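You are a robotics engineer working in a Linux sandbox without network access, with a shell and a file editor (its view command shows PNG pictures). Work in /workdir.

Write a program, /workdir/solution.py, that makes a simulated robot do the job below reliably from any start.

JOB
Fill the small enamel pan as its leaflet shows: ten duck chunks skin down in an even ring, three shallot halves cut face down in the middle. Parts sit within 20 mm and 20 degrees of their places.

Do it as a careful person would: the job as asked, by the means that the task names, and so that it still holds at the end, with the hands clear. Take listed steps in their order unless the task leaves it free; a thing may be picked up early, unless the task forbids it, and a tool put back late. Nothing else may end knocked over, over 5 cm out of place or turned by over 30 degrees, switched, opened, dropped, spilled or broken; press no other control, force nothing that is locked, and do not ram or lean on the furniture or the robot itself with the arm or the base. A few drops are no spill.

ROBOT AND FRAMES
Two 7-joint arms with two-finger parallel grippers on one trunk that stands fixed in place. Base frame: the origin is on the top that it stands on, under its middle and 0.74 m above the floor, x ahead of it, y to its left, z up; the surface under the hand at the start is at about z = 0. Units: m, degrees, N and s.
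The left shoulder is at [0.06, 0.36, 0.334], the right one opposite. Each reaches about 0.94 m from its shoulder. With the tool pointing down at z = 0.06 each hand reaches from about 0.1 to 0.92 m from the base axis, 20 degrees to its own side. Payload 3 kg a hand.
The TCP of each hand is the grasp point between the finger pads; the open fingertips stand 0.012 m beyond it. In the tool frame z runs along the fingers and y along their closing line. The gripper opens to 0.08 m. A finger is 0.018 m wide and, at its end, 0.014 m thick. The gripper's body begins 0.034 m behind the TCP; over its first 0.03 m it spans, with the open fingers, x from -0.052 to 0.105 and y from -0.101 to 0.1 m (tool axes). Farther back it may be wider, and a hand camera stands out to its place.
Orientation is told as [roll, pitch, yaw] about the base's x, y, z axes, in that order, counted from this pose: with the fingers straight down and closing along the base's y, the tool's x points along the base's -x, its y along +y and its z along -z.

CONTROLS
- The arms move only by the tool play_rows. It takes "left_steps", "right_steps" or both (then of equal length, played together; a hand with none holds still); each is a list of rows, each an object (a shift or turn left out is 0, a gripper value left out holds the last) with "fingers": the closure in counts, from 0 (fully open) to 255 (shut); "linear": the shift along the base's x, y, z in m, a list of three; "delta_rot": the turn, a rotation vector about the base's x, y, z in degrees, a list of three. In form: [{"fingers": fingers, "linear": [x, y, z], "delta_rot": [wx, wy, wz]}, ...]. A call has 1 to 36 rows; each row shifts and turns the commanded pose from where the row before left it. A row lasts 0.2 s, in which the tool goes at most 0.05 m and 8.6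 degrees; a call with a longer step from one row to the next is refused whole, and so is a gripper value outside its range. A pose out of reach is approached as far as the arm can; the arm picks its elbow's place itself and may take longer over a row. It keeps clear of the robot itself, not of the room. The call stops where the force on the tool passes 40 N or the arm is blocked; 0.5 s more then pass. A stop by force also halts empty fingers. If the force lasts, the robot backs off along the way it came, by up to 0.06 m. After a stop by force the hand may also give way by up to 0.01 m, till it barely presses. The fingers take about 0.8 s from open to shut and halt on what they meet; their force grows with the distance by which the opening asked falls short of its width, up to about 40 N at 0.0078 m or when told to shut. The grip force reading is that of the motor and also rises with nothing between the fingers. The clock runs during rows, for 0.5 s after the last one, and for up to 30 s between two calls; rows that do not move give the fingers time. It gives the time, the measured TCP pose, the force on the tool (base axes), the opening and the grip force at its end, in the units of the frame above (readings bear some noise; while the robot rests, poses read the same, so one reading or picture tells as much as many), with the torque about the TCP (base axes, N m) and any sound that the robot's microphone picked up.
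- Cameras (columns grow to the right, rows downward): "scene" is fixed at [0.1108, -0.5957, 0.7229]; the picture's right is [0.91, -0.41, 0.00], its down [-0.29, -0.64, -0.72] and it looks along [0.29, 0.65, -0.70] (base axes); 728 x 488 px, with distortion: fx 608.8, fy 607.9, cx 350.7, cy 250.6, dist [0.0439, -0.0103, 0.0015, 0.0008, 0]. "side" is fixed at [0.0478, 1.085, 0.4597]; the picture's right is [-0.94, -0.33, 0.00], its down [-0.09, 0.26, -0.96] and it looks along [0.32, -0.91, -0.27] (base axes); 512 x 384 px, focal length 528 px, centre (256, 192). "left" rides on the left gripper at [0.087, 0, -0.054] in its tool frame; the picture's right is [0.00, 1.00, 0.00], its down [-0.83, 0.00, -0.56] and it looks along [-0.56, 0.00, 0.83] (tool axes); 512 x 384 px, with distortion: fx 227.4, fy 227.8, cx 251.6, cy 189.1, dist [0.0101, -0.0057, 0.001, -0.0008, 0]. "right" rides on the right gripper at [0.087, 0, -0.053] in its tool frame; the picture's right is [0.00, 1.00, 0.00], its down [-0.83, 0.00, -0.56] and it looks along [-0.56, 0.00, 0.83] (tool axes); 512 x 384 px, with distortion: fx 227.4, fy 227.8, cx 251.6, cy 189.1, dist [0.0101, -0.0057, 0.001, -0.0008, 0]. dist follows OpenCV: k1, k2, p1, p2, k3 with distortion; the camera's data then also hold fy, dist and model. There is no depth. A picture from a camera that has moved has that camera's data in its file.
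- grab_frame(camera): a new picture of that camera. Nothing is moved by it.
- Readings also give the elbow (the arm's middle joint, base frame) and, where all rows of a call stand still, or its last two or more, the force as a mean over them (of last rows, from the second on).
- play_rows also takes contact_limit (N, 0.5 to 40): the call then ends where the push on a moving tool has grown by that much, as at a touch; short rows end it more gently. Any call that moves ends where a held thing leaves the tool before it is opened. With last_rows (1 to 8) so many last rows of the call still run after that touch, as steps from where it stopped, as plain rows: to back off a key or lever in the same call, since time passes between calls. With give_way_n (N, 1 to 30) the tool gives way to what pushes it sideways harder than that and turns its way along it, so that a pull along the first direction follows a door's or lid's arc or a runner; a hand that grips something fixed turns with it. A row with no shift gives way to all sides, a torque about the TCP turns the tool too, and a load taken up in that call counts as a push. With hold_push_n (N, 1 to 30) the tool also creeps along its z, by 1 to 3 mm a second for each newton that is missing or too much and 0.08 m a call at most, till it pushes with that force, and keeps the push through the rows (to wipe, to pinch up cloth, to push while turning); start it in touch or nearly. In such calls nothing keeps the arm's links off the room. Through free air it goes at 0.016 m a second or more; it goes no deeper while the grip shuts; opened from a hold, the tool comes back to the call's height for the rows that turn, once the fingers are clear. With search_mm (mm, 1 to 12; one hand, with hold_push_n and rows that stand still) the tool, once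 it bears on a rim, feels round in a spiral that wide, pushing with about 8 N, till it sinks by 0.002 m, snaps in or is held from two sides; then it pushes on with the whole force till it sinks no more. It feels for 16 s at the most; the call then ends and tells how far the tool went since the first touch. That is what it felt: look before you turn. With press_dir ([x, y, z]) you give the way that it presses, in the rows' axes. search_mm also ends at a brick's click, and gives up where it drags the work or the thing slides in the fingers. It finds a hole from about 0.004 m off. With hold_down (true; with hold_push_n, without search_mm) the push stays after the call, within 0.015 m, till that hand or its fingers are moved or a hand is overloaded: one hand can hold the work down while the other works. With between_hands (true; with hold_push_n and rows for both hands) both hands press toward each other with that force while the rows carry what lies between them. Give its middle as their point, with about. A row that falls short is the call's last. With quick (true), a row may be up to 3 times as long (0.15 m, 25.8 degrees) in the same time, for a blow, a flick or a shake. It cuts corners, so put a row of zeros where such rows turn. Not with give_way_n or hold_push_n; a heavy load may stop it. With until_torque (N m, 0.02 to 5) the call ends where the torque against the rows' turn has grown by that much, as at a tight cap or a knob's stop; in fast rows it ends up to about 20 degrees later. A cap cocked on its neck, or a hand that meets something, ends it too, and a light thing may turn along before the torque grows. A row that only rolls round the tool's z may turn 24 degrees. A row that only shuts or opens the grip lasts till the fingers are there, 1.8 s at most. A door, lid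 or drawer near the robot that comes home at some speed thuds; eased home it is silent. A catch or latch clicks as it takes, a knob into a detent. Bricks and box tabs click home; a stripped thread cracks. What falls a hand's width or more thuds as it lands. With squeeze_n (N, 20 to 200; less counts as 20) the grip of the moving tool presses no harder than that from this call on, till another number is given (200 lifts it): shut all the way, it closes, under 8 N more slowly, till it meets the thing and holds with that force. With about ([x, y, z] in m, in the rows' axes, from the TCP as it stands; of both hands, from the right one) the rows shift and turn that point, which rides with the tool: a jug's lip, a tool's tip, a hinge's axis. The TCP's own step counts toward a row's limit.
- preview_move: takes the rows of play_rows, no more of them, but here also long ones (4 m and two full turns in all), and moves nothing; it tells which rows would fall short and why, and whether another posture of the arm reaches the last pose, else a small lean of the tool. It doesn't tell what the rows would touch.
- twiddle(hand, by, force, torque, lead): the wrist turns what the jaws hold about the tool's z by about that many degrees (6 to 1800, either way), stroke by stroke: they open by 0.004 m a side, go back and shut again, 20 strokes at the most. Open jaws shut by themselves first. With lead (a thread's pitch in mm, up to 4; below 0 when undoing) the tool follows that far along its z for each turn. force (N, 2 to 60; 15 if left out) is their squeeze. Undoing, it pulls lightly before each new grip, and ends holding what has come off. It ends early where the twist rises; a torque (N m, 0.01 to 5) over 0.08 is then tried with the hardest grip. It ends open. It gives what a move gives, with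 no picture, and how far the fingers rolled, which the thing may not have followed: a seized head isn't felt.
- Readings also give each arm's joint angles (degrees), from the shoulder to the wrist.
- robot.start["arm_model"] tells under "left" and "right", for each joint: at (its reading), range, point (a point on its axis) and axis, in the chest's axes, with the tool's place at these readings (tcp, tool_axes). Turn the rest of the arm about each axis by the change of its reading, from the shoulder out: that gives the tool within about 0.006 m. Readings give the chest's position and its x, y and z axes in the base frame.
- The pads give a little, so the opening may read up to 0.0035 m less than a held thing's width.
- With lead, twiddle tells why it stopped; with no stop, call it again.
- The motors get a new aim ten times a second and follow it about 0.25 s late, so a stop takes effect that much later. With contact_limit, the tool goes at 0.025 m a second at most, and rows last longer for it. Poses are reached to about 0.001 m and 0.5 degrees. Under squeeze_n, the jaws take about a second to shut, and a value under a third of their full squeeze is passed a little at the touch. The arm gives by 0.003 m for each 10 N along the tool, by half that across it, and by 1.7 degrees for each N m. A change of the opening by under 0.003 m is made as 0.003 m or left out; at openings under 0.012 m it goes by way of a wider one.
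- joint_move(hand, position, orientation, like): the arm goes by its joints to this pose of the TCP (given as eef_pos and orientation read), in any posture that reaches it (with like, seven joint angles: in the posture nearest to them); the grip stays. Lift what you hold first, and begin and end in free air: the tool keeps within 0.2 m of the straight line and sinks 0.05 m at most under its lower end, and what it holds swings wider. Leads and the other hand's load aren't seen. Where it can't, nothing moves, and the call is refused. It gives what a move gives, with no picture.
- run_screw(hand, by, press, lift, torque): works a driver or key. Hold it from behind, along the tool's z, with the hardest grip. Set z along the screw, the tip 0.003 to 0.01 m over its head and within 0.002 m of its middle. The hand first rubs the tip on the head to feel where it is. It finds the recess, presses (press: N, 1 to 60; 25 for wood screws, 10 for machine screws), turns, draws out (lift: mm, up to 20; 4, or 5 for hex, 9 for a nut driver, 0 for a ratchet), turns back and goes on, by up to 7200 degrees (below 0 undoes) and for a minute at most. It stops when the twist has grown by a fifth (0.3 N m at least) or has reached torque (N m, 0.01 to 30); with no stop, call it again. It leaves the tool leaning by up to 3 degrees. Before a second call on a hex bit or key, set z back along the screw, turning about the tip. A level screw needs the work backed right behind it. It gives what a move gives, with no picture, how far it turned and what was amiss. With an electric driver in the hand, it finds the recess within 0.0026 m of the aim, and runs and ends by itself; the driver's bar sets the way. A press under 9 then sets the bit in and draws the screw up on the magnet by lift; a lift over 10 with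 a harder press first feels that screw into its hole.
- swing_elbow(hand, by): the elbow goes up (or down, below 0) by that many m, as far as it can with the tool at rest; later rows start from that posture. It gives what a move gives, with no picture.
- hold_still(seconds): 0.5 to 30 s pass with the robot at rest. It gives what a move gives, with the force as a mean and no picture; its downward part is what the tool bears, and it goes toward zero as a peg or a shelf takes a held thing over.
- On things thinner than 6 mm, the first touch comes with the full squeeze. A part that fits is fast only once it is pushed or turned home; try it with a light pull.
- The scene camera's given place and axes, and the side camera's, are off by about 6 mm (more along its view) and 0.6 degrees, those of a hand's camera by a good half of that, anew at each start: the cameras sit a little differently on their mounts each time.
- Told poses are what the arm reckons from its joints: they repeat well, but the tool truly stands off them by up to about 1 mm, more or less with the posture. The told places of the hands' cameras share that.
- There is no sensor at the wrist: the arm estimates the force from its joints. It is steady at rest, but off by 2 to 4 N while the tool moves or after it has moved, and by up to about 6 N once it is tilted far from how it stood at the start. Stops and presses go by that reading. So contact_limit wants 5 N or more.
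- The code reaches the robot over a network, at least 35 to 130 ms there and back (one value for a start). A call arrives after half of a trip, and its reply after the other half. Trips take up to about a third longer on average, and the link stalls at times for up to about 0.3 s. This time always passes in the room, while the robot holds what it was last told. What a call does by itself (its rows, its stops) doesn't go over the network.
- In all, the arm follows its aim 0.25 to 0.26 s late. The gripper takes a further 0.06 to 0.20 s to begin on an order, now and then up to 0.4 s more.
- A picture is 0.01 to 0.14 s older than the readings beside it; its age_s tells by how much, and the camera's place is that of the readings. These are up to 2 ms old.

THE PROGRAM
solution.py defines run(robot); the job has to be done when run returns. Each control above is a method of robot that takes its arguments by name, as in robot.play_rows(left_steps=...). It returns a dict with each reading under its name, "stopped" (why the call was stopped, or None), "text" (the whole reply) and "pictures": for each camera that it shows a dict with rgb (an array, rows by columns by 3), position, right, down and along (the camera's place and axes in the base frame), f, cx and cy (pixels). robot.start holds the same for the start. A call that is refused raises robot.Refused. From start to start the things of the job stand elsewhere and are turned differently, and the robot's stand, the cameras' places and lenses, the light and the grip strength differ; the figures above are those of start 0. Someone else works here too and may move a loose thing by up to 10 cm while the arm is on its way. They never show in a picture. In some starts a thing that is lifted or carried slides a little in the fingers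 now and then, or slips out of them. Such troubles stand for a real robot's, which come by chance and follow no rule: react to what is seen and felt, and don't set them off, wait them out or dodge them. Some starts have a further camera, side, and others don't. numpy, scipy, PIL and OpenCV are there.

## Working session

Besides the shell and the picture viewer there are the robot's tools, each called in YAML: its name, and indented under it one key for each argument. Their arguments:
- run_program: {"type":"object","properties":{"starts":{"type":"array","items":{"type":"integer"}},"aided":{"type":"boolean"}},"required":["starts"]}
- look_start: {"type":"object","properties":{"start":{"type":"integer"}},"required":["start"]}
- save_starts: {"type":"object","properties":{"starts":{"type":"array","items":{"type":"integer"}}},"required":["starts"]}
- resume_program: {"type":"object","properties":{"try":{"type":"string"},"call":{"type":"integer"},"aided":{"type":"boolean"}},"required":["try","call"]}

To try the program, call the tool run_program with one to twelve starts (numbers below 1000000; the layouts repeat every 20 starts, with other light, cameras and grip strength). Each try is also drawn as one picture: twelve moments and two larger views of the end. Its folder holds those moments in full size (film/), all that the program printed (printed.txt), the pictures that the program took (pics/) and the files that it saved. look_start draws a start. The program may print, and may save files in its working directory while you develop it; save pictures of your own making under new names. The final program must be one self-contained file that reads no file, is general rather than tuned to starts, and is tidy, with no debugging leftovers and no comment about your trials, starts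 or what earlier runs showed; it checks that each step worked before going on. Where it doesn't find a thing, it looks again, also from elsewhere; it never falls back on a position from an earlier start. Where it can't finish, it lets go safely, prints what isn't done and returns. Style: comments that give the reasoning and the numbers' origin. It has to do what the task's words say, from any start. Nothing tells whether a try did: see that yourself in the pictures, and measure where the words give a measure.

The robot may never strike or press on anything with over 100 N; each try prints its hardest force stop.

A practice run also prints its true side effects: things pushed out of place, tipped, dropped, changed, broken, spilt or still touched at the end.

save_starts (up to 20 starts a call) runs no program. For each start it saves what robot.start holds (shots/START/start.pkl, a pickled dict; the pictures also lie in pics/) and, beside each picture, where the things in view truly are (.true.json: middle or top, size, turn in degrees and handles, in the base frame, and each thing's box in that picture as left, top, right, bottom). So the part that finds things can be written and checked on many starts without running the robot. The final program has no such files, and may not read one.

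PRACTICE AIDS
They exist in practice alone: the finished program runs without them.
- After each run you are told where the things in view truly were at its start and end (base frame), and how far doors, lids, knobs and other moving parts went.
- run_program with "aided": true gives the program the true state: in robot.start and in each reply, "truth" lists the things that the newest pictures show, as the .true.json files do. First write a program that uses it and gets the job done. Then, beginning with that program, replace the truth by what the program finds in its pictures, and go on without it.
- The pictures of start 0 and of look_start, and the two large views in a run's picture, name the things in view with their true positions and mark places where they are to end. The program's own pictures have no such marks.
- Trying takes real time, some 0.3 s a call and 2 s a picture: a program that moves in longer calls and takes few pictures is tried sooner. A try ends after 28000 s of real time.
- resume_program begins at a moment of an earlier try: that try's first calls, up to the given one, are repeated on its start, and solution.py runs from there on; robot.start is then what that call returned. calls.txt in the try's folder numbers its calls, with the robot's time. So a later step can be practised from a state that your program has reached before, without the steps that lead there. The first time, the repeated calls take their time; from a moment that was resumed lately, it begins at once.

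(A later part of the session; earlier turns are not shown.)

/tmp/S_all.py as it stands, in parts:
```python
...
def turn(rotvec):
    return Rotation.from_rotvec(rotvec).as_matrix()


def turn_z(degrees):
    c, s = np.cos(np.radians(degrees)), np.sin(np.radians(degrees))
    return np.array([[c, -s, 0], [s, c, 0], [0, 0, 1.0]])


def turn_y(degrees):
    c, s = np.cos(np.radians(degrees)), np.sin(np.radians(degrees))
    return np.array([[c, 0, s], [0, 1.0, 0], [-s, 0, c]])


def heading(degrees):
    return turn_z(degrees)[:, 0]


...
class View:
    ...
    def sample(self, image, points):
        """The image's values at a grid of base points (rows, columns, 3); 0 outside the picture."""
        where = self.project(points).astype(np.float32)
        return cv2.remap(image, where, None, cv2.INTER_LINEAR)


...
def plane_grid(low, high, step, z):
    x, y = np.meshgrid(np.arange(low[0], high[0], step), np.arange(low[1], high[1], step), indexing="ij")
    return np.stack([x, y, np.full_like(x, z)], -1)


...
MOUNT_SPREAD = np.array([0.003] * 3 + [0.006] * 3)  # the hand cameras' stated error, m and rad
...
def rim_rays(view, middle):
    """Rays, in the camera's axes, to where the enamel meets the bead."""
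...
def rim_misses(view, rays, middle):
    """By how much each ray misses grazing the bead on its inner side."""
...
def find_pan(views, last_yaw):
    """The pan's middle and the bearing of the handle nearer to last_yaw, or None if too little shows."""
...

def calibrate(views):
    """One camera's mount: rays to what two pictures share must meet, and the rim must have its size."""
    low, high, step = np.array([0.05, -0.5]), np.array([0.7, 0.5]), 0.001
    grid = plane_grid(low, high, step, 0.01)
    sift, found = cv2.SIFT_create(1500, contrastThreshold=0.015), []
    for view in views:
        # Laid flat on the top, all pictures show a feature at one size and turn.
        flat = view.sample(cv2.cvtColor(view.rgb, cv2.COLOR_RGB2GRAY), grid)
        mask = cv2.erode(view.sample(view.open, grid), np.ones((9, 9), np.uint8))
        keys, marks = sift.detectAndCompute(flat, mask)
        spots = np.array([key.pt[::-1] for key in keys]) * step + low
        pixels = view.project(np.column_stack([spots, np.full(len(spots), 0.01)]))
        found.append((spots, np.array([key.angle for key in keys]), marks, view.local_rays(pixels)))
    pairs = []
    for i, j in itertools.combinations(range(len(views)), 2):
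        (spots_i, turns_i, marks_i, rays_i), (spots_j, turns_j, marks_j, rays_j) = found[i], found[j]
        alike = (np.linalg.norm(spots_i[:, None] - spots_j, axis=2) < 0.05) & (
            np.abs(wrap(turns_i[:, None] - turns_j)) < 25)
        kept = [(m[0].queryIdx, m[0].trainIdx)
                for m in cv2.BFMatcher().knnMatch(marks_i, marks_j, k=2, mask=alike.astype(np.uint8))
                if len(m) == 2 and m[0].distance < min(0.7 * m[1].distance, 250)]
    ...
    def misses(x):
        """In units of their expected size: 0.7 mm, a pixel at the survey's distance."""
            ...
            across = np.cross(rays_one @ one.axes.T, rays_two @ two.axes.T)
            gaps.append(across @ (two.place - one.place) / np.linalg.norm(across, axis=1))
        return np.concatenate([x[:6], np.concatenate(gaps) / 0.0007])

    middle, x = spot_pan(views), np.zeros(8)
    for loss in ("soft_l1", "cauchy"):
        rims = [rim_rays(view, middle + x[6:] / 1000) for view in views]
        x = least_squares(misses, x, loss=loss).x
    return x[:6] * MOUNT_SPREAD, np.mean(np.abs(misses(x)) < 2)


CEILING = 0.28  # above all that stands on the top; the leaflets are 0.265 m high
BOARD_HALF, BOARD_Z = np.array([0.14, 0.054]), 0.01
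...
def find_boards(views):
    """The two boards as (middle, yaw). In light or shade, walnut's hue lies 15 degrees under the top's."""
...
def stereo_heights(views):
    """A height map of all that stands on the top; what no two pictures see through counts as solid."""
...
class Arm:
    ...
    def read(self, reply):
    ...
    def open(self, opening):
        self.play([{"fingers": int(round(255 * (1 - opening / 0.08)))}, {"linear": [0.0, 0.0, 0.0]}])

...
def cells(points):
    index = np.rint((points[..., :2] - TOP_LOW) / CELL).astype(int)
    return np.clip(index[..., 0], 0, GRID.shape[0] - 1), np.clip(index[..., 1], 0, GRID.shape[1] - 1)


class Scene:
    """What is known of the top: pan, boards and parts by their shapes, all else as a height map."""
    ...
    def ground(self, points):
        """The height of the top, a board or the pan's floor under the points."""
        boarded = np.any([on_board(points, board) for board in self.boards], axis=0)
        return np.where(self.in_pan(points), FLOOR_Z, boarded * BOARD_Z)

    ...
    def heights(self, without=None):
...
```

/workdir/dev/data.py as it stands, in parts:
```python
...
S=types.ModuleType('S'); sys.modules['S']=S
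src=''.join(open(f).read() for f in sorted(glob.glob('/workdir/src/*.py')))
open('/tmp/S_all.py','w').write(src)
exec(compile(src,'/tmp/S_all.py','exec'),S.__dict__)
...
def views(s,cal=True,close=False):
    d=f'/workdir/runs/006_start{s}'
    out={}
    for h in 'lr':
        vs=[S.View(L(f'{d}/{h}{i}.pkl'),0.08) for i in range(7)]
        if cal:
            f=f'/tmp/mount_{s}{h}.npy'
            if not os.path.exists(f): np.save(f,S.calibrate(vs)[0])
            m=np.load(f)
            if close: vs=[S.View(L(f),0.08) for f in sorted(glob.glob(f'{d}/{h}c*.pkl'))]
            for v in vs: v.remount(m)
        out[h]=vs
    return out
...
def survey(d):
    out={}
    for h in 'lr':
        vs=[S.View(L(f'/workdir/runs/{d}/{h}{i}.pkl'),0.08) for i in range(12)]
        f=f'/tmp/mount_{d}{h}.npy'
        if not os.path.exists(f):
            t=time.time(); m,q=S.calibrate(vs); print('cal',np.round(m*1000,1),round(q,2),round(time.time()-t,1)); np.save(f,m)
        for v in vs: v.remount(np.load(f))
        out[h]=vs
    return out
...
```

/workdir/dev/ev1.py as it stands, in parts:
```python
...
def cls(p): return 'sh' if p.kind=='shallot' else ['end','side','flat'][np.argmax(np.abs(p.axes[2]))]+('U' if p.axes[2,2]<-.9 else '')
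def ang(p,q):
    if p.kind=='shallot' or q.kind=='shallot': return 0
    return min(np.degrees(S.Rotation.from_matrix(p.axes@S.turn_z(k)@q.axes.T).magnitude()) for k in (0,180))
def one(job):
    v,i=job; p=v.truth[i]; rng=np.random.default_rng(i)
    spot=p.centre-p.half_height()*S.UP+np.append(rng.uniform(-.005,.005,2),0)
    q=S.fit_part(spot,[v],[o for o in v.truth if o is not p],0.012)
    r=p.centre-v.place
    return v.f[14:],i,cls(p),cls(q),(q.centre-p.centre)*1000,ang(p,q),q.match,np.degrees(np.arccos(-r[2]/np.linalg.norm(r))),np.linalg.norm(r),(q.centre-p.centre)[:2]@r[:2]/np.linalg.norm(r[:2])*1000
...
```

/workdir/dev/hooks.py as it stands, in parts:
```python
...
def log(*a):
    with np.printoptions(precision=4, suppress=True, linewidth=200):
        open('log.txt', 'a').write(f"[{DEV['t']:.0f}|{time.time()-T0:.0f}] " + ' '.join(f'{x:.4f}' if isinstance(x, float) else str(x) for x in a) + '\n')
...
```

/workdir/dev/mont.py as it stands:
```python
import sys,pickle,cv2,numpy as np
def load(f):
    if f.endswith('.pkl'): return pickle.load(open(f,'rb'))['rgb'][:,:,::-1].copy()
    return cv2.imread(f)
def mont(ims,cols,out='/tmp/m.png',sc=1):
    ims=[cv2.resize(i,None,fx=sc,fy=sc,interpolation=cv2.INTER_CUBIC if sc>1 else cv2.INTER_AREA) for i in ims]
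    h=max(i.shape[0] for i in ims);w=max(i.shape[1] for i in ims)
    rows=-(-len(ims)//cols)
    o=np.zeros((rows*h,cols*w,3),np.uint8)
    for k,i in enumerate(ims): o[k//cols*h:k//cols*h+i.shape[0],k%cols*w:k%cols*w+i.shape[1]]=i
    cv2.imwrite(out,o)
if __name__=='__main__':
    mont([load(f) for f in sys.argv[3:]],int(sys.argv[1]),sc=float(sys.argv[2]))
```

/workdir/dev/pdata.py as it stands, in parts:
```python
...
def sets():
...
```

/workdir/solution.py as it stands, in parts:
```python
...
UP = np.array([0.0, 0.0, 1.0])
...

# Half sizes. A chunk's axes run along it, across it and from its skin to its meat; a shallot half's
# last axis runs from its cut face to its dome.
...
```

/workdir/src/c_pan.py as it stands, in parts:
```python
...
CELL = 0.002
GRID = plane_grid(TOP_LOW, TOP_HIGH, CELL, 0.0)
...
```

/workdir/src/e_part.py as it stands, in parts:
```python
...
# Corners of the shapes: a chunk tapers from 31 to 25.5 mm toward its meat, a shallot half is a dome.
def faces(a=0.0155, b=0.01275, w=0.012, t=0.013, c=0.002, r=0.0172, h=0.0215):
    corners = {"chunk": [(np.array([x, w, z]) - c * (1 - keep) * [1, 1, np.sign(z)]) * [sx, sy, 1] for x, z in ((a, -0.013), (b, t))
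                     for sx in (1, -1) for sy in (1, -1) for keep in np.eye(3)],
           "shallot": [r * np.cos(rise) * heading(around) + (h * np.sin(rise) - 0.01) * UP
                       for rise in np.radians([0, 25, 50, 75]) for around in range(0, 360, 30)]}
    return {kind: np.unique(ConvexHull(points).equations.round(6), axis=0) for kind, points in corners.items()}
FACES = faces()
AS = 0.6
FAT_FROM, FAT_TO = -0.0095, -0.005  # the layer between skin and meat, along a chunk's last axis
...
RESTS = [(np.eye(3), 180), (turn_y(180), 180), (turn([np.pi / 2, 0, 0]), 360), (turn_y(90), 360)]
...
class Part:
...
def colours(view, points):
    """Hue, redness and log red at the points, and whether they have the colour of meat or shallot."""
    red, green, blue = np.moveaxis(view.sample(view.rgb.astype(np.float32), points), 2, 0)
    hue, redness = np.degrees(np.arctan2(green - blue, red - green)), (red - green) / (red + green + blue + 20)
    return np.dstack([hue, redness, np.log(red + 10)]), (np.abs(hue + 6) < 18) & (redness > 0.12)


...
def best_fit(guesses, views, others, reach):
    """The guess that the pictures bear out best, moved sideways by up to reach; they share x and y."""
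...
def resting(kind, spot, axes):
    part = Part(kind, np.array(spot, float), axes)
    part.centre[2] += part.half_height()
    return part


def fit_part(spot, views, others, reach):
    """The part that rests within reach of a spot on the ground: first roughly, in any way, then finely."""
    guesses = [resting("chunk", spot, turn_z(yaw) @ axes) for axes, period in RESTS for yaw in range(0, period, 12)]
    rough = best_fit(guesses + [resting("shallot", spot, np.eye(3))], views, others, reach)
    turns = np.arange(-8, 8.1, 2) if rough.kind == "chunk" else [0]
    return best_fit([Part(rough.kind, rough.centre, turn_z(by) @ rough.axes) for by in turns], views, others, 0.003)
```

```bash
cd /workdir && python3 - <<'E'
s=open('src/e_part.py').read()
s=s.replace("w=0.012, t=0.013, c=0.002, r=0.0172, h=0.0215","w=0.0118, t=0.013, c=0.0025, r=0.0172, h=0.0225").replace("AS = 0.6","AS = 0.7")
i=s.index('def fit_part')
s=s[:i]+'''def fit_part(spot, views, others, reach):
    """The part that rests within reach of a spot on the ground: first roughly, in any way, then finely."""
    guesses = [resting("chunk", spot, turn_z(yaw) @ axes) for axes, period in RESTS for yaw in range(0, period, 12)]
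    part = best_fit(guesses + [resting("shallot", spot, np.eye(3))], views, others, reach)
    turns = np.arange(-8, 8.1, 2) if part.kind == "chunk" else [0]
    return best_fit([Part(part.kind, part.centre, turn_z(by) @ part.axes) for by in turns], views, others, 0.003)


def sight(view, points):
    """How well a view shows the points: best from near and straight above, not at all beyond 55 degrees."""
    rays = view.place - points
    distance = np.linalg.norm(rays, axis=-1)
    return view.sample(view.open, points) * np.maximum(rays[..., 2] / distance - 0.57, 0) / distance


def find_parts(views, scene, heights):
    """The parts on the top: patches of their colour and size that lie low and fit their shapes."""
    level = GRID + 0.025 * UP
    sights = np.array([sight(view, level) for view in views])
    share = np.sum(sights * [colours(view, level)[1] for view in views], axis=0) / (sights.sum(axis=0) + 0.1)
    blobs = cv2.GaussianBlur(share, (0, 0), 0.007 / CELL) - cv2.GaussianBlur(share, (0, 0), 0.014 / CELL)
    peaks = (blobs == ndimage.maximum_filter(blobs, 9)) & (blobs > 0.1) & (heights < 0.075)
    parts = []
    for i, j in sorted(np.argwhere(peaks), key=lambda cell: -blobs[tuple(cell)])[:25]:
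        best = [views[k] for k in np.argsort(-ndimage.minimum_filter(sights, (1, 15, 15))[:, i, j])[:4]]
        part = fit_part(GRID[i, j] + scene.ground(GRID[i, j]) * UP, best, parts, 0.008)
        raised = best_fit([Part(part.kind, part.centre + rise * UP, part.axes) for rise in np.arange(-0.012, 0.03, 0.002)], best, parts, 0.008)
        part.dev = blobs[i, j], heights[i, j], raised.centre[2] - part.centre[2], raised.match
        parts.append(part)
    return parts
'''
open('src/e_part.py','w').write(s)
E
cat > dev/ev2.py <<'E'
from ev1 import *
D=sets()
for k in sys.argv[1:]:
    vs=D[k]; f=f'/tmp/hm_{k}.npy'
    if not os.path.exists(f): np.save(f,S.stereo_heights(vs))
    sc=S.Scene(*S.find_pan(vs,0),S.find_boards(vs)); t=time.time(); P=S.find_parts(vs,sc,np.load(f)); T=vs[-1].truth
    good=[];txt=''
    for q in P:
        p=min(T,key=lambda p:np.linalg.norm((p.centre-q.centre)[:2])); e=(q.centre-p.centre)*1000
        if np.linalg.norm(e[:2])<3 and cls(p)==cls(q) and ang(p,q)<8 and abs(e[2])<3: good.append([np.linalg.norm(e[:2]),ang(p,q),q.match,*getattr(q,'dev',())])
        else: txt+=f"\n   {cls(p)} {cls(q)} {q.centre.round(3)} {e.round()} {ang(p,q):.0f} m{q.match:.2f} {np.round(getattr(q,'dev',()),3)}"
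    print(k,f'{time.time()-t:.0f}s',len(good),np.min(good,0).round(3).tolist(),np.max(good,0).round(3).tolist(),txt,flush=True)
E
cd dev; export OMP_NUM_THREADS=1 OPENBLAS_NUM_THREADS=1; python3 ev2.py 9s1 9s8 9s16 6s0 6s2 6s4 > /tmp/o1 & cd /workdir/dev;  python3 ev2.py 9s13 10s 6s10 6s11 6s12 6s18; wait; cat /tmp/o1
```

```text
9s13 16s 13 [0.0, 0.0, 2.777, 0.331, 0.022, -0.002, 2.706] [1.414, 3.0, 3.456, 0.397, 0.037, 0.006, 3.391] 
   sh end [ 0.539 -0.474  0.016] [ 109. -234.   -5.] 0 m0.24 [0.373 0.037 0.02  0.563]
   side end [0.216 0.565 0.016] [-12. 333.  -6.] 97 m0.29 [0.364 0.049 0.016 1.207]
   side flat [ 0.253 -0.455  0.013] [ -29. -228.   -9.] 92 m1.95 [ 2.930e-01  1.300e-02 -2.000e-03  2.245e+00]
   side flat [ 0.253 -0.545  0.013] [ -29. -318.   -9.] 92 m1.65 [ 0.221  0.016 -0.006  2.1  ]
   side flat [ 0.253 -0.505  0.013] [ -29. -278.   -9.] 92 m1.45 [ 0.221  0.016 -0.006  1.838]
   sh flat [ 0.351 -0.48   0.013] [  -5. -247.   -7.] 0 m-1.10 [ 0.165  0.049  0.028 -0.95 ]
   sh flat [ 0.405 -0.441  0.013] [ -25. -201.   -7.] 0 m-0.79 [ 0.164  0.007 -0.012 -0.139]
   sh flat [ 0.423 -0.461  0.013] [  -7. -221.   -7.] 0 m-1.05 [0.16  0.016 0.    0.266]
   sh flat [ 0.357 -0.442  0.013] [   1. -209.   -7.] 0 m-0.10 [ 1.560e-01  7.000e-03 -2.000e-03  2.102e+00]
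   side flat [0.563 0.129 0.013] [226. -46.  -9.] 90 m-0.27 [0.153 0.064 0.028 0.506]
   side end [0.557 0.079 0.016] [220. -96.  -6.] 115 m-0.35 [ 0.149  0.058  0.028 -0.092]
   sh end [ 0.428 -0.559  0.016] [  -2. -319.   -5.] 0 m-0.33 [ 0.146  0.037  0.028 -0.458]
10s 16s 13 [1.0, 0.0, 2.152, 0.341, 0.016, -0.002, 2.076] [2.0, 2.0, 3.457, 0.409, 0.037, 0.004, 3.474] 
   side end [ 0.54  -0.471  0.016] [ 130. -290.   -6.] 172 m0.29 [0.377 0.037 0.026 0.705]
   side end [0.214 0.567 0.016] [-23. 341.  -6.] 160 m0.15 [0.355 0.049 0.018 0.902]
   side flat [ 0.254 -0.455  0.013] [   5. -229.   -9.] 90 m2.04 [0.296 0.013 0.    2.238]
   side flat [ 0.253 -0.533  0.013] [   4. -307.   -9.] 91 m1.25 [ 0.232  0.025 -0.01   2.298]
   side flat [ 0.357 -0.442  0.013] [  34. -216.   -9.] 113 m0.45 [0.17  0.007 0.004 2.045]
   side flat [ 0.354 -0.473  0.013] [  31. -247.   -9.] 117 m-0.68 [ 0.17   0.052  0.028 -0.492]
   side side [ 0.43  -0.516  0.012] [ 107. -290.  -10.] 169 m-0.30 [ 0.157  0.007  0.028 -0.947]
   side flatU [0.55  0.483 0.013] [165. 252.  -9.] 90 m-1.06 [ 0.154  0.016  0.028 -0.394]
   side flat [ 0.428 -0.549  0.013] [ 105. -323.   -9.] 91 m-0.22 [ 0.148  0.022 -0.012 -0.075]
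   side flat [ 0.406 -0.441  0.013] [  83. -215.   -9.] 118 m-0.85 [ 0.142  0.007 -0.012 -0.396]
   side flat [ 0.417 -0.463  0.013] [  94. -237.   -9.] 104 m-0.72 [ 0.13   0.007 -0.012 -0.226]
6s10 16s 14 [1.0, 0.0, 0.575, 0.29, 0.022, -0.002, 0.545] [2.236, 3.0, 3.135, 0.369, 0.037, 0.004, 3.025] 
   sh end [ 0.491 -0.375  0.016] [ 123. -256.   -5.] 0 m0.39 [0.385 0.016 0.012 0.714]
   side flat [ 0.203 -0.452  0.013] [   8. -323.   -9.] 91 m0.71 [ 0.293  0.019 -0.012  0.76 ]
   side end [0.527 0.192 0.016] [160. -73.  -6.] 167 m0.05 [0.263 0.055 0.018 0.199]
   side end [0.533 0.15  0.016] [ 166. -115.   -6.] 172 m0.47 [0.218 0.067 0.01  0.636]
   sh flat [ 0.301 -0.423  0.013] [  32. -297.   -7.] 0 m0.01 [ 0.214  0.058  0.028 -1.019]
   side flat [ 0.203 -0.355  0.013] [   8. -226.   -9.] 91 m-0.37 [0.191 0.031 0.026 0.117]
   sh flat [ 0.319 -0.339  0.013] [  50. -213.   -7.] 0 m-0.43 [ 0.184  0.007 -0.006  0.344]
   sh end [ 0.382 -0.413  0.016] [  14. -294.   -5.] 0 m-1.01 [ 0.182  0.058  0.028 -1.058]
   sh flat [ 0.371 -0.338  0.013] [   3. -219.   -7.] 0 m-0.33 [0.169 0.01  0.006 1.104]
   sh flat [ 0.307 -0.355  0.013] [  38. -229.   -7.] 0 m-0.28 [ 0.165  0.073 -0.006  0.407]
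   sh flat [ 0.376 -0.359  0.013] [   8. -240.   -7.] 0 m-1.03 [ 0.164  0.073 -0.012 -0.112]
6s11 13s 13 [0.0, 0.0, 2.661, 0.316, 0.01, 0.0, 2.609] [2.236, 4.0, 3.348, 0.407, 0.037, 0.01, 3.262] 
   sh end [ 0.31  -0.429  0.016] [-104. -147.    6.] 0 m-0.49 [0.219 0.01  0.006 1.676]
   side side [0.529 0.034 0.012] [ 166. -137.  -10.] 131 m-0.50 [ 0.206  0.064  0.028 -0.208]
   sh flat [ 0.359 -0.433  0.013] [ -55. -151.    3.] 0 m-0.54 [0.192 0.016 0.004 0.942]
   sh sh [ 0.306 -0.447  0.01 ] [-108. -165.    0.] 0 m-0.21 [0.176 0.016 0.004 0.037]
   sh flat [ 0.375 -0.453  0.013] [ -39. -171.    3.] 0 m-0.51 [0.174 0.016 0.002 0.881]
   side end [0.527 0.084 0.016] [164. -87.  -6.] 137 m-0.76 [ 0.114  0.058 -0.004 -0.351]
   side flatU [0.501 0.483 0.013] [173. 259.  -9.] 90 m-0.20 [0.107 0.031 0.022 0.027]
6s12 13s 13 [0.0, 0.0, 1.86, 0.292, 0.013, -0.002, 1.783] [1.414, 4.0, 3.409, 0.393, 0.037, 0.002, 3.35] 
   side flat [0.581 0.101 0.013] [153. -25.  -9.] 94 m0.09 [0.253 0.004 0.022 0.466]
   sh end [ 0.356 -0.477  0.016] [ -91. -142.    6.] 0 m-0.20 [2.360e-01 1.000e-03 2.000e-03 1.644e+00]
   sh end [ 0.409 -0.477  0.016] [ -38. -142.    6.] 0 m-0.43 [0.217 0.004 0.01  0.812]
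   side end [0.577 0.039 0.016] [149. -87.  -6.] 151 m-0.21 [0.216 0.073 0.02  0.164]
   sh sh [ 0.359 -0.497  0.01 ] [ -88. -162.    0.] 0 m-0.09 [ 0.206  0.013 -0.008  0.005]
   side flatU [ 0.346 -0.346  0.013] [ 23. -70.  -9.] 92 m-1.31 [ 1.710e-01  1.000e-03  2.800e-02 -1.094e+00]
   side end [0.571 0.061 0.016] [143. -65.  -6.] 157 m-0.78 [ 0.155  0.064  0.028 -0.344]
   side side [0.386 0.398 0.012] [ -3. 221. -10.] 102 m-0.77 [ 1.210e-01  1.000e-03  2.800e-02 -1.079e+00]
6s18 15s 14 [0.0, 0.0, 0.497, 0.238, 0.022, -0.002, 0.501] [2.236, 2.0, 3.245, 0.398, 0.034, 0.006, 3.139] 
   side side [0.233 0.173 0.022] [-3. -1.  0.] 1 m0.48 [0.293 0.034 0.006 0.503]
   side flat [ 0.203 -0.494  0.013] [  15. -247.   -9.] 90 m0.37 [ 0.26   0.019 -0.01   0.446]
   side flat [0.533 0.191 0.013] [149.  17.  -9.] 113 m0.71 [0.255 0.07  0.004 0.961]
   side end [0.515 0.124 0.016] [131. -50.  -6.] 161 m-0.35 [ 0.239  0.058  0.028 -0.283]
   side end [0.529 0.082 0.016] [145. -92.  -6.] 162 m-0.01 [0.236 0.073 0.018 0.362]
   sh flat [ 0.32  -0.431  0.013] [ -15. -197.   -7.] 0 m-0.70 [2.170e-01 1.000e-03 4.000e-03 1.104e+00]
   sh flat [ 0.35  -0.431  0.013] [  15. -197.   -7.] 0 m-1.39 [0.185 0.01  0.016 1.343]
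   side flat [ 0.303 -0.447  0.013] [  41. -206.   -9.] 91 m-0.26 [ 0.178  0.01  -0.002  0.732]
   sh flat [ 0.369 -0.451  0.013] [  34. -217.   -7.] 0 m-1.25 [ 0.171  0.007  0.022 -0.121]
   side end [0.537 0.077 0.016] [153. -97.  -6.] 94 m0.04 [0.146 0.01  0.01  0.133]
   side end [0.519 0.155 0.016] [135. -19.  -6.] 178 m-0.57 [ 0.129  0.073  0.022 -0.516]
9s1 16s 13 [0.0, 0.0, 2.576, 0.336, 0.01, -0.004, 2.583] [2.236, 2.0, 3.254, 0.393, 0.037, 0.004, 3.348] 
   sh end [ 0.54  -0.475  0.016] [ 118. -182.    6.] 0 m0.30 [0.377 0.019 0.018 0.649]
   side end [0.213 0.567 0.016] [-24. 341.  -6.] 102 m0.17 [0.359 0.049 0.016 1.061]
   side flat [ 0.254 -0.455  0.013] [   5. -229.   -9.] 90 m2.02 [ 0.296  0.013 -0.004  2.29 ]
   sh flat [ 0.253 -0.535  0.013] [-169. -242.    3.] 0 m1.37 [ 0.229  0.022 -0.012  2.338]
   sh flat [ 0.357 -0.442  0.013] [ -65. -149.    3.] 0 m0.19 [0.17  0.007 0.004 2.024]
   sh flat [ 0.354 -0.459  0.013] [ -68. -166.    3.] 0 m-0.47 [ 0.165  0.052 -0.012 -0.037]
   side flatU [0.55  0.483 0.013] [165. 252.  -9.] 90 m-1.03 [ 0.155  0.028  0.028 -0.401]
   sh flat [ 0.428 -0.544  0.013] [   6. -251.    3.] 0 m-0.28 [ 0.145  0.049 -0.012 -0.265]
   sh flat [ 0.411 -0.441  0.013] [ -11. -148.    3.] 0 m-0.68 [ 0.14   0.007 -0.012 -0.114]
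   sh flat [ 0.418 -0.463  0.013] [  -4. -170.    3.] 0 m-0.65 [ 0.124  0.007 -0.012 -0.163]
   side flatU [0.647 0.373 0.013] [224. 193.  -9.] 119 m-0.03 [0.113 0.007 0.006 0.067]
9s8 16s 12 [0.0, 0.0, 2.606, 0.335, 0.025, -0.002, 2.59] [2.0, 4.0, 3.133, 0.402, 0.037, 0.004, 3.169] 
   sh sh [ 0.442 -0.182  0.01 ] [ 2.  1. -6.] 0 m2.56 [0.395 0.019 0.008 2.59 ]
   sh end [ 0.542 -0.374  0.016] [ 102. -191.   -1.] 0 m0.18 [0.358 0.037 0.022 0.429]
   side flat [ 0.255 -0.446  0.013] [ -37. -305.   -9.] 91 m1.84 [ 0.315  0.016 -0.008  2.239]
   sh end [ 0.541 -0.487  0.016] [ 101. -304.   -1.] 0 m0.51 [0.311 0.037 0.01  0.88 ]
   side flat [ 0.253 -0.357  0.013] [ -39. -216.   -9.] 91 m1.93 [ 0.302  0.016 -0.008  2.374]
   sh side [ 0.543 -0.502  0.012] [ 103. -319.   -4.] 0 m0.16 [0.264 0.037 0.012 0.361]
   sh side [ 0.542 -0.549  0.012] [ 102. -366.   -4.] 0 m-0.01 [0.245 0.046 0.002 0.002]
   sh flat [ 0.409 -0.49   0.013] [ -31. -307.   -3.] 0 m-0.67 [ 0.185  0.052  0.028 -1.745]
   sh end [ 0.423 -0.466  0.016] [ -17. -283.   -1.] 0 m-0.25 [0.172 0.004 0.018 0.02 ]
   sh flat [ 0.358 -0.344  0.013] [ -82. -161.   -3.] 0 m-0.28 [0.172 0.025 0.01  1.246]
   side end [0.576 0.166 0.016] [ 178. -111.   -6.] 163 m-0.33 [0.171 0.055 0.028 0.05 ]
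   sh flat [ 0.43  -0.365  0.013] [ -10. -182.   -3.] 0 m-0.96 [ 0.156  0.013 -0.01  -0.759]
   sh flat [ 0.427 -0.424  0.013] [ -13. -241.   -3.] 0 m-2.02 [ 0.155  0.016  0.028 -1.789]
9s16 17s 13 [0.0, 0.0, 2.578, 0.335, 0.013, -0.002, 2.575] [1.414, 3.0, 3.289, 0.389, 0.037, 0.004, 3.276] 
   sh end [ 0.541 -0.371  0.016] [  17. -225.    6.] 0 m0.39 [0.379 0.037 0.028 0.699]
   sh end [ 0.542 -0.489  0.016] [  18. -343.    6.] 0 m0.49 [0.314 0.022 0.01  0.871]
   side flat [ 0.253 -0.448  0.013] [  18. -323.   -9.] 90 m1.91 [ 0.314  0.016 -0.004  2.239]
   side flat [ 0.253 -0.351  0.013] [  18. -226.   -9.] 90 m2.28 [ 0.3    0.016 -0.004  2.386]
   sh flat [ 0.543 -0.506  0.013] [  19. -360.    3.] 0 m0.25 [0.28  0.016 0.016 0.513]
   sh side [ 0.533 -0.552  0.012] [   9. -406.    2.] 0 m0.11 [ 0.276  0.055 -0.002  0.128]
   side flat [ 0.25  -0.385  0.013] [  15. -260.   -9.] 90 m2.04 [ 0.224  0.016 -0.004  2.334]
   side flat [0.573 0.255 0.013] [150. -23.  -9.] 103 m-0.03 [0.212 0.067 0.026 0.349]
   sh flat [ 0.41  -0.491  0.013] [  27. -360.   -7.] 0 m-0.66 [ 0.201  0.046  0.028 -1.635]
   side end [0.566 0.187 0.016] [143. -91.  -6.] 171 m-0.32 [0.183 0.058 0.028 0.122]
   sh end [ 0.428 -0.461  0.016] [ -96. -315.    6.] 0 m-0.11 [0.18  0.016 0.014 0.067]
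   sh flat [ 0.355 -0.345  0.013] [ -28. -214.   -7.] 0 m-0.01 [0.171 0.016 0.01  1.551]
6s0 12s 13 [0.0, 0.0, 2.679, 0.322, 0.022, 0.0, 2.639] [1.414, 5.0, 3.274, 0.405, 0.037, 0.008, 3.246] 
   side end [ 0.355 -0.431  0.016] [  30. -191.   -6.] 107 m-0.23 [0.224 0.004 0.002 1.884]
   sh flat [ 0.41  -0.431  0.013] [ -57. -176.   -7.] 0 m-0.16 [ 0.216  0.01  -0.002  0.748]
   side flat [ 0.352 -0.447  0.013] [  27. -207.   -9.] 90 m-0.45 [0.173 0.031 0.004 1.176]
   side end [0.579 0.209 0.016] [141.  30.  -6.] 170 m-0.66 [ 0.157  0.043  0.028 -0.081]
   sh flat [ 0.423 -0.453  0.013] [ -44. -198.   -7.] 0 m-0.25 [0.124 0.025 0.    0.469]
6s2 15s 13 [0.0, 0.0, 2.419, 0.334, 0.016, -0.002, 2.551] [1.414, 2.0, 3.342, 0.402, 0.04, 0.006, 3.257] 
   sh flat [ 0.252 -0.452  0.013] [-139. -262.    3.] 0 m1.06 [ 0.31   0.025 -0.002  1.054]
   sh flat [ 0.254 -0.357  0.013] [-137. -167.    3.] 0 m1.49 [ 0.302  0.016 -0.002  1.695]
   sh flat [ 0.252 -0.408  0.013] [-139. -218.    3.] 0 m0.90 [0.234 0.061 0.002 0.972]
   sh flat [ 0.412 -0.337  0.013] [  21. -147.    3.] 0 m-0.08 [ 0.184  0.004 -0.006  0.723]
   sh flat [ 0.36  -0.337  0.013] [ -31. -147.    3.] 0 m0.26 [0.183 0.007 0.006 2.093]
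   sh flat [ 0.353 -0.462  0.013] [ -38. -272.    3.] 0 m-0.75 [ 0.176  0.031  0.028 -1.147]
   sh flat [ 0.355 -0.359  0.013] [ -36. -169.    3.] 0 m-0.97 [ 0.176  0.025 -0.012 -0.141]
   sh side [ 0.358 -0.445  0.012] [ -33. -255.    2.] 0 m-0.31 [ 0.171  0.046 -0.004  0.156]
   sh flat [ 0.423 -0.391  0.013] [  32. -201.    3.] 0 m-0.29 [ 0.159  0.073  0.014 -0.235]
   sh end [ 0.357 -0.417  0.016] [ -34. -227.    6.] 0 m-0.32 [0.102 0.07  0.022 0.037]
6s4 12s 13 [0.0, 0.0, 2.207, 0.3, 0.01, -0.002, 2.205] [1.414, 3.0, 3.315, 0.407, 0.034, 0.004, 3.262] 
   side flat [0.576 0.081 0.013] [213. -93.  -9.] 96 m-0.28 [ 0.276  0.07   0.026 -0.048]
   sh end [ 0.359 -0.431  0.016] [-107. -136.    6.] 0 m0.19 [2.260e-01 1.000e-03 2.000e-03 1.806e+00]
   sh flat [ 0.407 -0.431  0.013] [ -59. -136.    3.] 0 m-0.63 [0.212 0.01  0.    0.75 ]
   sh flat [ 0.357 -0.46   0.013] [-109. -165.    3.] 0 m-1.10 [ 0.177  0.013 -0.012 -0.108]
   sh flat [ 0.425 -0.455  0.013] [ -41. -160.    3.] 0 m-0.53 [0.166 0.016 0.    0.161]
   sh sh [ 0.431 -0.475  0.01 ] [ -35. -180.    0.] 0 m-0.29 [ 0.129  0.013 -0.01   0.01 ]
   side end [0.573 0.103 0.016] [210. -71.  -6.] 157 m-0.95 [ 0.129  0.064  0.028 -0.599]
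```

```bash
cd /workdir && cat > src/e_part.py <<'E'


# Half sizes. A chunk's axes run along it, across it and from its skin to its meat; a shallot half's
# last axis runs from its cut face to its dome.
HALF = {"chunk": np.array([0.0155, 0.012, 0.013]), "shallot": np.array([0.0165, 0.0165, 0.010])}
WANTED = {"shallot": 3, "chunk": 10}
# Their outlines: a chunk tapers from 31 to 25.5 mm toward its meat, with 2.5 mm rounded off its edges.
CORNERS = {"chunk": [(np.array([x, 0.0118, 0.013]) - 0.0025 * cut) * [front, side, end]
                     for x, end in ((0.0155, -1), (0.01275, 1))
                     for front in (1, -1) for side in (1, -1) for cut in 1 - np.eye(3)],
           "shallot": [0.0172 * np.cos(rise) * heading(around) + (0.0225 * np.sin(rise) - 0.01) * UP
                       for rise in np.radians([0, 25, 50, 75]) for around in range(0, 360, 30)]}
FACES = {kind: np.unique(ConvexHull(points).equations.round(6), axis=0) for kind, points in CORNERS.items()}
LAYERS = (-0.005, -0.0095)  # along a chunk's last axis: 18 mm of meat, 4.5 mm of fat, then the skin
# How a chunk can rest, after what turn it looks the same, and how likely that is: skin down, on its
# long side, skin up, on its end.
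RESTS = [(np.eye(3), 180, 1.0), (turn([np.pi / 2, 0, 0]), 360, 1.0), (turn_y(180), 180, 0.95), (turn_y(90), 360, 0.95)]

# Each surface in the hand cameras: its hue (degrees), its redness and the log of its red over that of
# the part's top, first as the usual value and then as the spread.
LOOKS = np.array([
    [(3, 0.23, 0.0), (4, 0.07, 0.12)], [(4, 0.36, -0.7), (5, 0.11, 0.45)],  # meat, facing up and aside
    [(22, 0.11, 0.2), (8, 0.04, 0.13)], [(19, 0.20, -0.4), (7, 0.09, 0.45)],  # fat
    [(20, 0.28, -0.25), (5, 0.12, 0.28)], [(11, 0.42, -0.9), (7, 0.15, 0.55)],  # skin
    [(-12, 0.22, 0.0), (5, 0.06, 0.15)], [(-10, 0.30, -0.45), (5, 0.08, 0.35)],  # shallot
    [(24, 0.17, -0.8), (5, 0.05, 0.35)], [(36, 0.15, -0.45), (5, 0.04, 0.35)],  # the boards, the top
    [(60, 0.07, 0.1), (8, 0.03, 0.4)], [(0, 0, 0), (5, 0.06, 0.4)]], np.float32)  # the pan, the ground at hand
SURFACES = 8  # the first so many belong to the parts
PIXEL, STAMP = 0.001, 28  # parts are drawn on a level grid, out to so many pixels from their middle
LEAST_MATCH = 1.0  # a part in plain view scores 2 to 3.5, bare ground below 0


@dataclass(eq=False)
class Part:
    kind: str
    centre: np.ndarray
    axes: np.ndarray
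    match: float = 0.0  # how well the pictures bear it out: its mean log odds against bare ground

    @classmethod
    def resting(cls, kind, spot, axes):
        part = cls(kind, np.array(spot, float), axes)
        part.centre[2] += part.half_height()
        return part

    def half_height(self, turned=np.eye(3)):
        upward, half = np.abs((turned @ self.axes)[..., 2, :]), HALF[self.kind]
        if self.kind == "shallot":
            return np.hypot(upward[..., 0], upward[..., 1]) * half[0] + upward[..., 2] * half[2]
        return upward @ half

    def foot(self):
        return self.centre - self.half_height() * UP

    def face_down(self):
        return self.axes[2, 2] > 0.9

    def turn_from(self, other):
        """The least turn, as a rotation vector in degrees, that makes the other part lie like this one."""
        if self.kind == "shallot":
            return np.zeros(3)
        turns = Rotation.from_matrix([self.axes @ turn_z(flip) @ other.axes.T for flip in (0, 180)])
        return min(turns.as_rotvec(degrees=True), key=np.linalg.norm)

    def surfaces(self, eye, points):
        """Which of its surfaces lies on the ray from the eye through each point, -1 where none does."""
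        normals, offsets = np.float32(FACES[self.kind][:, :3]), FACES[self.kind][:, 3]
        start, rays = (eye - self.centre) @ self.axes, np.float32((points - eye) @ self.axes)
        slopes = np.tensordot(normals, rays, (1, 2)) + np.float32(1e-12)
        meets = np.float32(-normals @ start - offsets)[:, None, None] / slopes
        entries = np.where(slopes < 0, meets, -9)
        entry = entries.max(axis=0)
        layer = np.digitize(start[2] + entry * rays[..., 2], LAYERS) if self.kind == "chunk" else 3
        aside = (normals @ self.axes[2])[entries.argmax(axis=0)] < 0.7
        return np.where(entry < np.where(slopes > 0, meets, 9).min(axis=0), 2 * layer + aside, -1)


def colours(view, points):
    """Hue, redness and log red at the points, and whether they have the colour of meat or shallot."""
    red, green, blue = np.moveaxis(view.sample(view.rgb.astype(np.float32), points), 2, 0)
    hue, redness = np.degrees(np.arctan2(green - blue, red - green)), (red - green) / (red + green + blue + 20)
    return np.dstack([hue, redness, np.log(red + 10)]), (np.abs(hue + 6) < 18) & (redness > 0.12)


def edge_field(images):
    """Slopes as complex numbers, squared so that an edge counts the same whichever side is brighter."""
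    down, across = np.gradient(images, axis=(1, 2))
    return (down + 1j * across) ** 2


def evidence(view, points, others):
    """Maps of each surface's log odds against bare ground, then two of the edges; 0 where blocked."""
    looks, fleshy = colours(view, points)
    free = view.sample(view.open, points) > 0
    for other in others:
        free &= other.surfaces(view.place, points) < 0
    if np.sum(fleshy & free) < 50:
        return np.zeros((SURFACES + 2,) + free.shape)
    looks[..., 2] -= np.percentile(looks[..., 2][fleshy & free], 75)
    usual, spread = LOOKS[:, 0, None, None].copy(), LOOKS[:, 1, None, None]
    usual[-1] = np.median(looks[free], axis=0)
    # Heavy tails, a floor under the shares and a cap on the edges keep glints from outvoting the rest.
    fits = 1 / np.prod((1 + ((looks - usual) / spread) ** 2 / 3) ** 2 * spread, axis=3)
    shares = fits / fits.sum(axis=0)
    odds = np.log((shares[:SURFACES] + 0.05) / (shares[SURFACES:].sum(axis=0) + 0.05))
    edges = edge_field(np.moveaxis(np.sqrt(view.sample(view.rgb.astype(np.float32), points)), 2, 0)).sum(axis=0)
    edges *= 18 / (np.abs(edges) + 0.5)
    return np.vstack([odds, [edges.real, edges.imag]]) * free


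def best_fit(guesses, weights, views, others, reach):
    """The guess that the pictures bear out best when it may shift by up to reach; all stand on one spot."""
    foot, span = guesses[0].foot(), round(reach / PIXEL)
    patch = foot + plane_grid(*np.outer([-1, 1.001], [span + STAMP] * 2) * PIXEL, PIXEL, 0.016)
    stamp, size = patch[span:-span, span:-span], patch.shape[:2]
    others = [other for other in others if np.linalg.norm(other.centre - foot) < 0.09]
    votes, areas = 0, 0
    for view in views:
        drawn = np.array([guess.surfaces(view.place, stamp) for guess in guesses])
        areas = areas + np.sum(drawn >= 0, axis=(1, 2))
        shapes = [np.float32(drawn == surface) for surface in range(SURFACES)]
        outlines = sum(edge_field(ndimage.gaussian_filter(shape, (0, 0.7, 0.7)))
                       for shape in (sum(shapes), sum(shapes[::2]), sum(shapes[2:4])))  # all, its top, its fat
        for shape, odds in zip([*shapes, outlines.real, outlines.imag], evidence(view, patch, others)):
            votes = votes + fft.rfft2(shape, size).conj() * fft.rfft2(np.float32(odds))
    votes = fft.irfft2(votes, size)[:, :2 * span + 1, :2 * span + 1]
    best, i, j = np.unravel_index(np.argmax(votes * np.reshape(weights, (-1, 1, 1))), votes.shape)
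    guess = guesses[best]
    return Part(guess.kind, guess.centre + PIXEL * np.array([i - span, j - span, 0]), guess.axes,
                votes[best, i, j] / areas[best])


def fit_part(spot, views, others, reach, like=None):
    """The part that rests within reach of a spot: first roughly, lying in any way, then finely."""
    guesses, weights = zip((Part.resting("shallot", spot, np.eye(3)), 1.0), *(
        (Part.resting("chunk", spot, turn_z(yaw) @ axes), weight)
        for axes, period, weight in RESTS for yaw in range(0, period, 12)))
    if like:  # from above, a chunk that lies skin down is nearly square, so what is expected has a lead
        weights = [1.15 if guess.kind == like.kind and np.linalg.norm(guess.turn_from(like)) < 40 else weight
                   for guess, weight in zip(guesses, weights)]
    part = best_fit(guesses, weights, views, others, reach)
    turns = np.arange(-10, 11, 2) if part.kind == "chunk" else [0]
    return best_fit([Part(part.kind, part.centre, turn_z(by) @ part.axes) for by in turns], 1, views, others, 0.003)


def refind(part, view, scene, reach):
    """The part as a close picture shows it, or None if it is not within reach of where it should be."""
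    seen = fit_part(part.foot(), [view], [other for other in scene.parts if other is not part], reach + 0.004, part)
    near = np.abs(seen.foot() - part.foot()).max() <= reach
    return seen if near and seen.kind == part.kind and seen.match > LEAST_MATCH else None


def sight(view, points):
    """How well a view shows the points: best from near and straight above, not at all beyond 55 degrees."""
    rays = view.place - points
    distance = np.linalg.norm(rays, axis=-1)
    return view.sample(view.open, points) * np.maximum(rays[..., 2] / distance - 0.57, 0) / distance


def find_parts(views, scene, heights):
    """The parts on the top: low patches of their colour and size that fit their shapes."""
    level = GRID + 0.025 * UP
    sights = np.array([sight(view, level) for view in views], np.float32)
    share = np.sum(sights * [colours(view, level)[1] for view in views], axis=0) / (sights.sum(axis=0) + 0.1)
    blobs = cv2.GaussianBlur(share, (0, 0), 0.007 / CELL) - cv2.GaussianBlur(share, (0, 0), 0.014 / CELL)
    peaks = np.argwhere((blobs == ndimage.maximum_filter(blobs, 9)) & (blobs > 0.12) & (heights < 0.075))
    sights = ndimage.minimum_filter(sights, (1, 15, 15))
    ring = 0.027 * np.array([heading(angle) for angle in range(0, 360, 15)])
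    parts = []
    for i, j in sorted(peaks, key=lambda cell: -blobs[tuple(cell)])[:28]:
        spot, best = GRID[i, j], [views[k] for k in np.argsort(-sights[:, i, j])[:4]]
        # Off the boards and the pan there are red tools; unlike a part, they go on past a part's size.
        ground = scene.ground(spot + 0.3 * ring).max()
        doubt = 0 if ground else 1.6 * share[cells(spot + ring)].max()
        fits = []
        for rise in (0, 0.012, 0.024):  # it may have come to lie on something
            fits.append(fit_part(spot + (ground + rise) * UP, best, parts, 0.008))
            fits[-1].match -= doubt + 15 * rise
            if doubt > 1 or not 0.3 < fits[0].match < 1.8:
                break
        part = max(fits, key=lambda fit: fit.match)
        if part.match > LEAST_MATCH and all(np.linalg.norm(part.centre - other.centre) > 0.02 for other in parts):
            parts.append(part)
    parts.sort(key=lambda part: -part.match)
    return [part for kind, count in WANTED.items() for part in [p for p in parts if p.kind == kind][:count]]
E
cat > dev/ev2.py <<'E'
from ev1 import *
D=sets(); S.WANTED={'shallot':30,'chunk':30}; S.LEAST_MATCH=0.4
for k in sys.argv[1:]:
    vs=D[k]; f=f'/tmp/hm_{k}.npy'
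    if not os.path.exists(f): np.save(f,S.stereo_heights(vs))
    sc=S.Scene(*S.find_pan(vs,0),S.find_boards(vs)); t=time.time(); P=S.find_parts(vs,sc,np.load(f)); T=vs[-1].truth
    good=[];txt=''
    for q in P:
        p=min(T,key=lambda p:np.linalg.norm((p.centre-q.centre)[:2])); e=(q.centre-p.centre)*1000
        if np.linalg.norm(e[:2])<3 and cls(p)==cls(q) and ang(p,q)<8 and abs(e[2])<3: good.append([np.linalg.norm(e[:2]),ang(p,q),q.match])
        else: txt+=f" | {cls(p)}>{cls(q)} {e.round()} m{q.match:.2f}"
    print(k,f'{time.time()-t:.0f}s',len(good),np.max(good,0)[:2].round(1).tolist(),np.min(good,0)[2].round(2),txt,flush=True)
E
cd dev; export OMP_NUM_THREADS=1 OPENBLAS_NUM_THREADS=1; python3 ev2.py 9s1 9s8 9s16 6s0 6s2 6s4 > /tmp/o1 2>&1 & cd /workdir/dev; export OMP_NUM_THREADS=1 OPENBLAS_NUM_THREADS=1; python3 ev2.py 9s13 10s 6s10 6s11 6s12 6s18; python3 ev1.py; wait; cat /tmp/o1
```

```text
9s13 14s 13 [2.2, 3.0] 2.77  | side>flat [ -29. -228.   -9.] m0.42
10s 13s 13 [2.0, 2.0] 2.08  | side>flat [   5. -229.   -9.] m0.49
6s10 17s 13 [2.2, 2.0] 2.51 
6s11 10s 13 [2.2, 3.0] 2.57 
6s12 12s 13 [1.4, 4.0] 1.72 
6s18 16s 13 [2.2, 4.0] 2.35 
 | sh {'flat': 1} e[1.3 2.1 2.6] r0.1 a[0. 0.] | side {} e[1.1 2.  2.6] r-0.1 a[2. 5.] | flat {} e[1.  2.2 3. ] r0.3 a[6. 8.]
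9s1 13s 13 [2.2, 2.0] 2.38  | side>flat [   4. -229.   -9.] m0.49
9s8 15s 12 [2.0, 3.0] 2.58  | sh>sh [0. 2. 4.] m2.64
9s16 15s 13 [1.4, 3.0] 2.33  | side>flat [  18. -226.   -9.] m0.70 | side>flat [  15. -260.   -9.] m0.44
6s0 10s 13 [1.4, 3.0] 2.68 
6s2 12s 13 [1.4, 3.0] 2.42 
6s4 11s 13 [1.4, 2.0] 2.2 
```

```bash
cd /workdir && tail -8 runs/011_start1/log.txt | cut -c1-200; python3 - <<'E'
import sys; sys.path.insert(0,'/workdir/dev')
from pdata import *
D=sets()
for k in ('9s1','9s8','9s16','9s13'):
    print(k,[round(S.calibrate(D[k][a:a+12])[1],2) for a in (0,12)],end=' ')
print()
for v in D['10c']:
    pan=[u for u in v.raw if 'pan' in u['name'] and 'leaf' not in u['name']][0]
    if np.linalg.norm(v.place[:2]-pan['centre'][:2])<0.2:
        r=S.find_pan([v],0); print(v.f[-8:-4],round(v.place[2],2),None if r is None else (((r[0]-pan['centre'][:2])*1000).round(1).tolist(),r[1]),end='; ')
E
```

```text
[126|42]    ELBOW [0.3288, 0.177, 0.3552] [20.5, 81.1, 70.1, 67.7, -31.2, 98.1, 61.9]
[126|42] go [  0.299   -0.2207   0.1106 -20.      48.    ] [20.5, 81.1, 70.1, 67.7, -31.2, 98.1, 61.9] [0.3288, 0.177, 0.3552] None
[128|43]   JM [  0.2986  -0.2205   0.111  -20.4     48.1   ] [36.6, 60.7, 34.4, 69.2, 2.4, 92.6, 44.4] [0.28, 0.138, 0.429] None
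[132|44] go [   0.3004   -0.2205    0.1096 -109.6      -0.2   ] [28.3, 40.5, 42.3, 108.0, -37.6, 45.9, -18.6] [0.2549, 0.1921, 0.535] None
[134|45]   JM [   0.3003   -0.2202    0.1103 -109.4      -0.2   ] [68.9, 30.9, -1.4, 110.1, 0.9, 38.7, -42.4] [0.1461, 0.1429, 0.563] None
[138|46] go [ 0.3593  0.0002  0.3399 -0.     -0.1   ] [66.3, -14.6, -15.2, 133.0, -4.3, 61.0, 53.6] [0.0789, 0.371, 0.6601] None
[142|47] go [ 0.3592  0.5798  0.4202 29.5     0.4   ] [29.1, -55.4, -45.6, 135.3, -36.1, 90.5, 28.4] [-0.11, 0.522, 0.5609] None
[145|48]   JM [ 0.3591  0.5801  0.4198 29.6     0.4   ] [-36.7, -33.9, 0.4, 138.2, 0.0, 76.0, -6.8] [-0.026, 0.295, 0.6418] None
9s1 [np.float64(0.68), np.float64(0.71)] 9s8 [np.float64(0.66), np.float64(0.68)] 9s16 [np.float64(0.64), np.float64(0.76)] 9s13 [np.float64(0.52), np.float64(0.72)] 
v025 0.14 ([0.3, -0.9], None); v026 0.15 ([0.5, -1.1], None); v028 0.14 ([0.4, -1.6], None); v029 0.16 ([0.4, -1.3], None); v031 0.16 ([-0.1, -1.4], np.float64(0.5)); v032 0.17 ([0.0, -1.3], np.float64(0.5)); v033 0.12 None; v062 0.14 None; v063 0.16 ([-2.2, -0.3], None); v092 0.15 None; v093 0.16 ([0.6, -1.5], np.float64(0.5)); v097 0.15 None; v098 0.15 None; v099 0.16 ([-0.0, -1.9], np.float64(0.0)); v100 0.12 ([0.7, -0.4], None); v101 0.2 ([1.3, -1.4], np.float64(-0.5)); v102 0.21 ([1.2, -1.6], np.float64(-0.5)); v103 0.15 None; v104 0.15 None; v105 0.16 ([-0.1, -1.6], np.float64(0.0)); 
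```

```bash
cd /workdir && python3 - <<'E'
s=open('src/c_pan.py').read()
s=s.replace('''def calibrate(views):
    """One camera's mount: rays to what two pictures share must meet, and the rim must have its size."""
''','''def pan_stays(view, middle):
    """Whether the stretch of rim in one close picture lies within 3 mm of where it was."""
    rays = rim_rays(view, middle)
    return np.sum(np.abs(rim_misses(view, rays, middle)) < 0.003) > max(15, 0.7 * len(rays))


def calibrate(views):
    """One camera's mount, or None: rays to what two pictures share must meet, and the rim have its size."""
''')
s=s.replace('''        keys, marks = sift.detectAndCompute(flat, mask)
''','''        keys, marks = sift.detectAndCompute(flat, mask)
        if len(keys) < 2:
            return None
''')
s=s.replace("    return x[:6] * MOUNT_SPREAD, np.mean(np.abs(misses(x)) < 2)","    return x[:6] * MOUNT_SPREAD if np.sum(np.abs(misses(x)) < 2) > 300 and np.abs(x[:6]).max() < 5 else None")
open('src/c_pan.py','w').write(s)
s=open('dev/data.py').read()
s=s.replace("np.save(f,S.calibrate(vs)[0])","np.save(f,S.calibrate(vs))").replace("m,q=S.calibrate(vs); print('cal',np.round(m*1000,1),round(q,2),round(time.time()-t,1))","m=S.calibrate(vs)")
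open('dev/data.py','w').write(s)
E
python3 - <<'E'
import sys; sys.path.insert(0,'/workdir/dev')
from pdata import *
D=sets(); mid=S.find_pan(D['10s'],0)[0]; print(mid)
for v in D['10c']:
    if v.f[-7:-4] in ('025','028','031','062','092','098','104'):
        r=S.rim_rays(v,mid); m=S.rim_misses(v,r,mid)
        print(v.f[-8:-4],len(r),np.percentile(np.abs(m)*1000,[50,90]).round(1),S.pan_stays(v,mid),[sum(S.pan_stays(v,mid+d*S.heading(a)[:2]) for a in range(0,360,30)) for d in (.002,.004,.006,.01,.02,.05,.1)])
import glob
print(np.round(np.abs([np.load(f) for f in glob.glob('/tmp/mount_*.npy')]).max(0)/S.MOUNT_SPREAD,1))
src=open('/tmp/S_all.py').read(); i=src.index('def calibrate'); j=src.index('CEILING =')
exec(src[i:j].replace("    return x[:6] * MOUNT","    print(np.sum(np.abs(misses(x)) < 2),end=' ')\n    return x[:6] * MOUNT"),S.__dict__)
for k in ('9s13','9s8'): [S.calibrate(D[k][a:a+12]) for a in (0,12)]
E
```

```text
[0.35896474 0.00589271]
v025 44 [0.6 0.8] True [np.int64(12), np.int64(9), np.int64(6), np.int64(3), np.int64(2), np.int64(0), np.int64(0)]
v028 70 [0.8 3.7] True [np.int64(11), np.int64(8), np.int64(3), np.int64(1), np.int64(0), np.int64(0), np.int64(0)]
v031 48 [0.6 0.7] True [np.int64(12), np.int64(9), np.int64(4), np.int64(1), np.int64(0), np.int64(0), np.int64(0)]
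v062 35 [0.7 1.3] True [np.int64(12), np.int64(9), np.int64(4), np.int64(1), np.int64(0), np.int64(0), np.int64(0)]
v092 35 [0.8 1.2] True [np.int64(12), np.int64(9), np.int64(4), np.int64(2), np.int64(0), np.int64(0), np.int64(0)]
v098 33 [0.6 1. ] True [np.int64(12), np.int64(9), np.int64(4), np.int64(1), np.int64(1), np.int64(0), np.int64(0)]
v104 33 [0.9 1.2] True [np.int64(12), np.int64(8), np.int64(4), np.int64(1), np.int64(1), np.int64(0), np.int64(0)]
[2.  1.7 3.3 1.2 1.3 1.9]
2494 2582 2687 2636 
```

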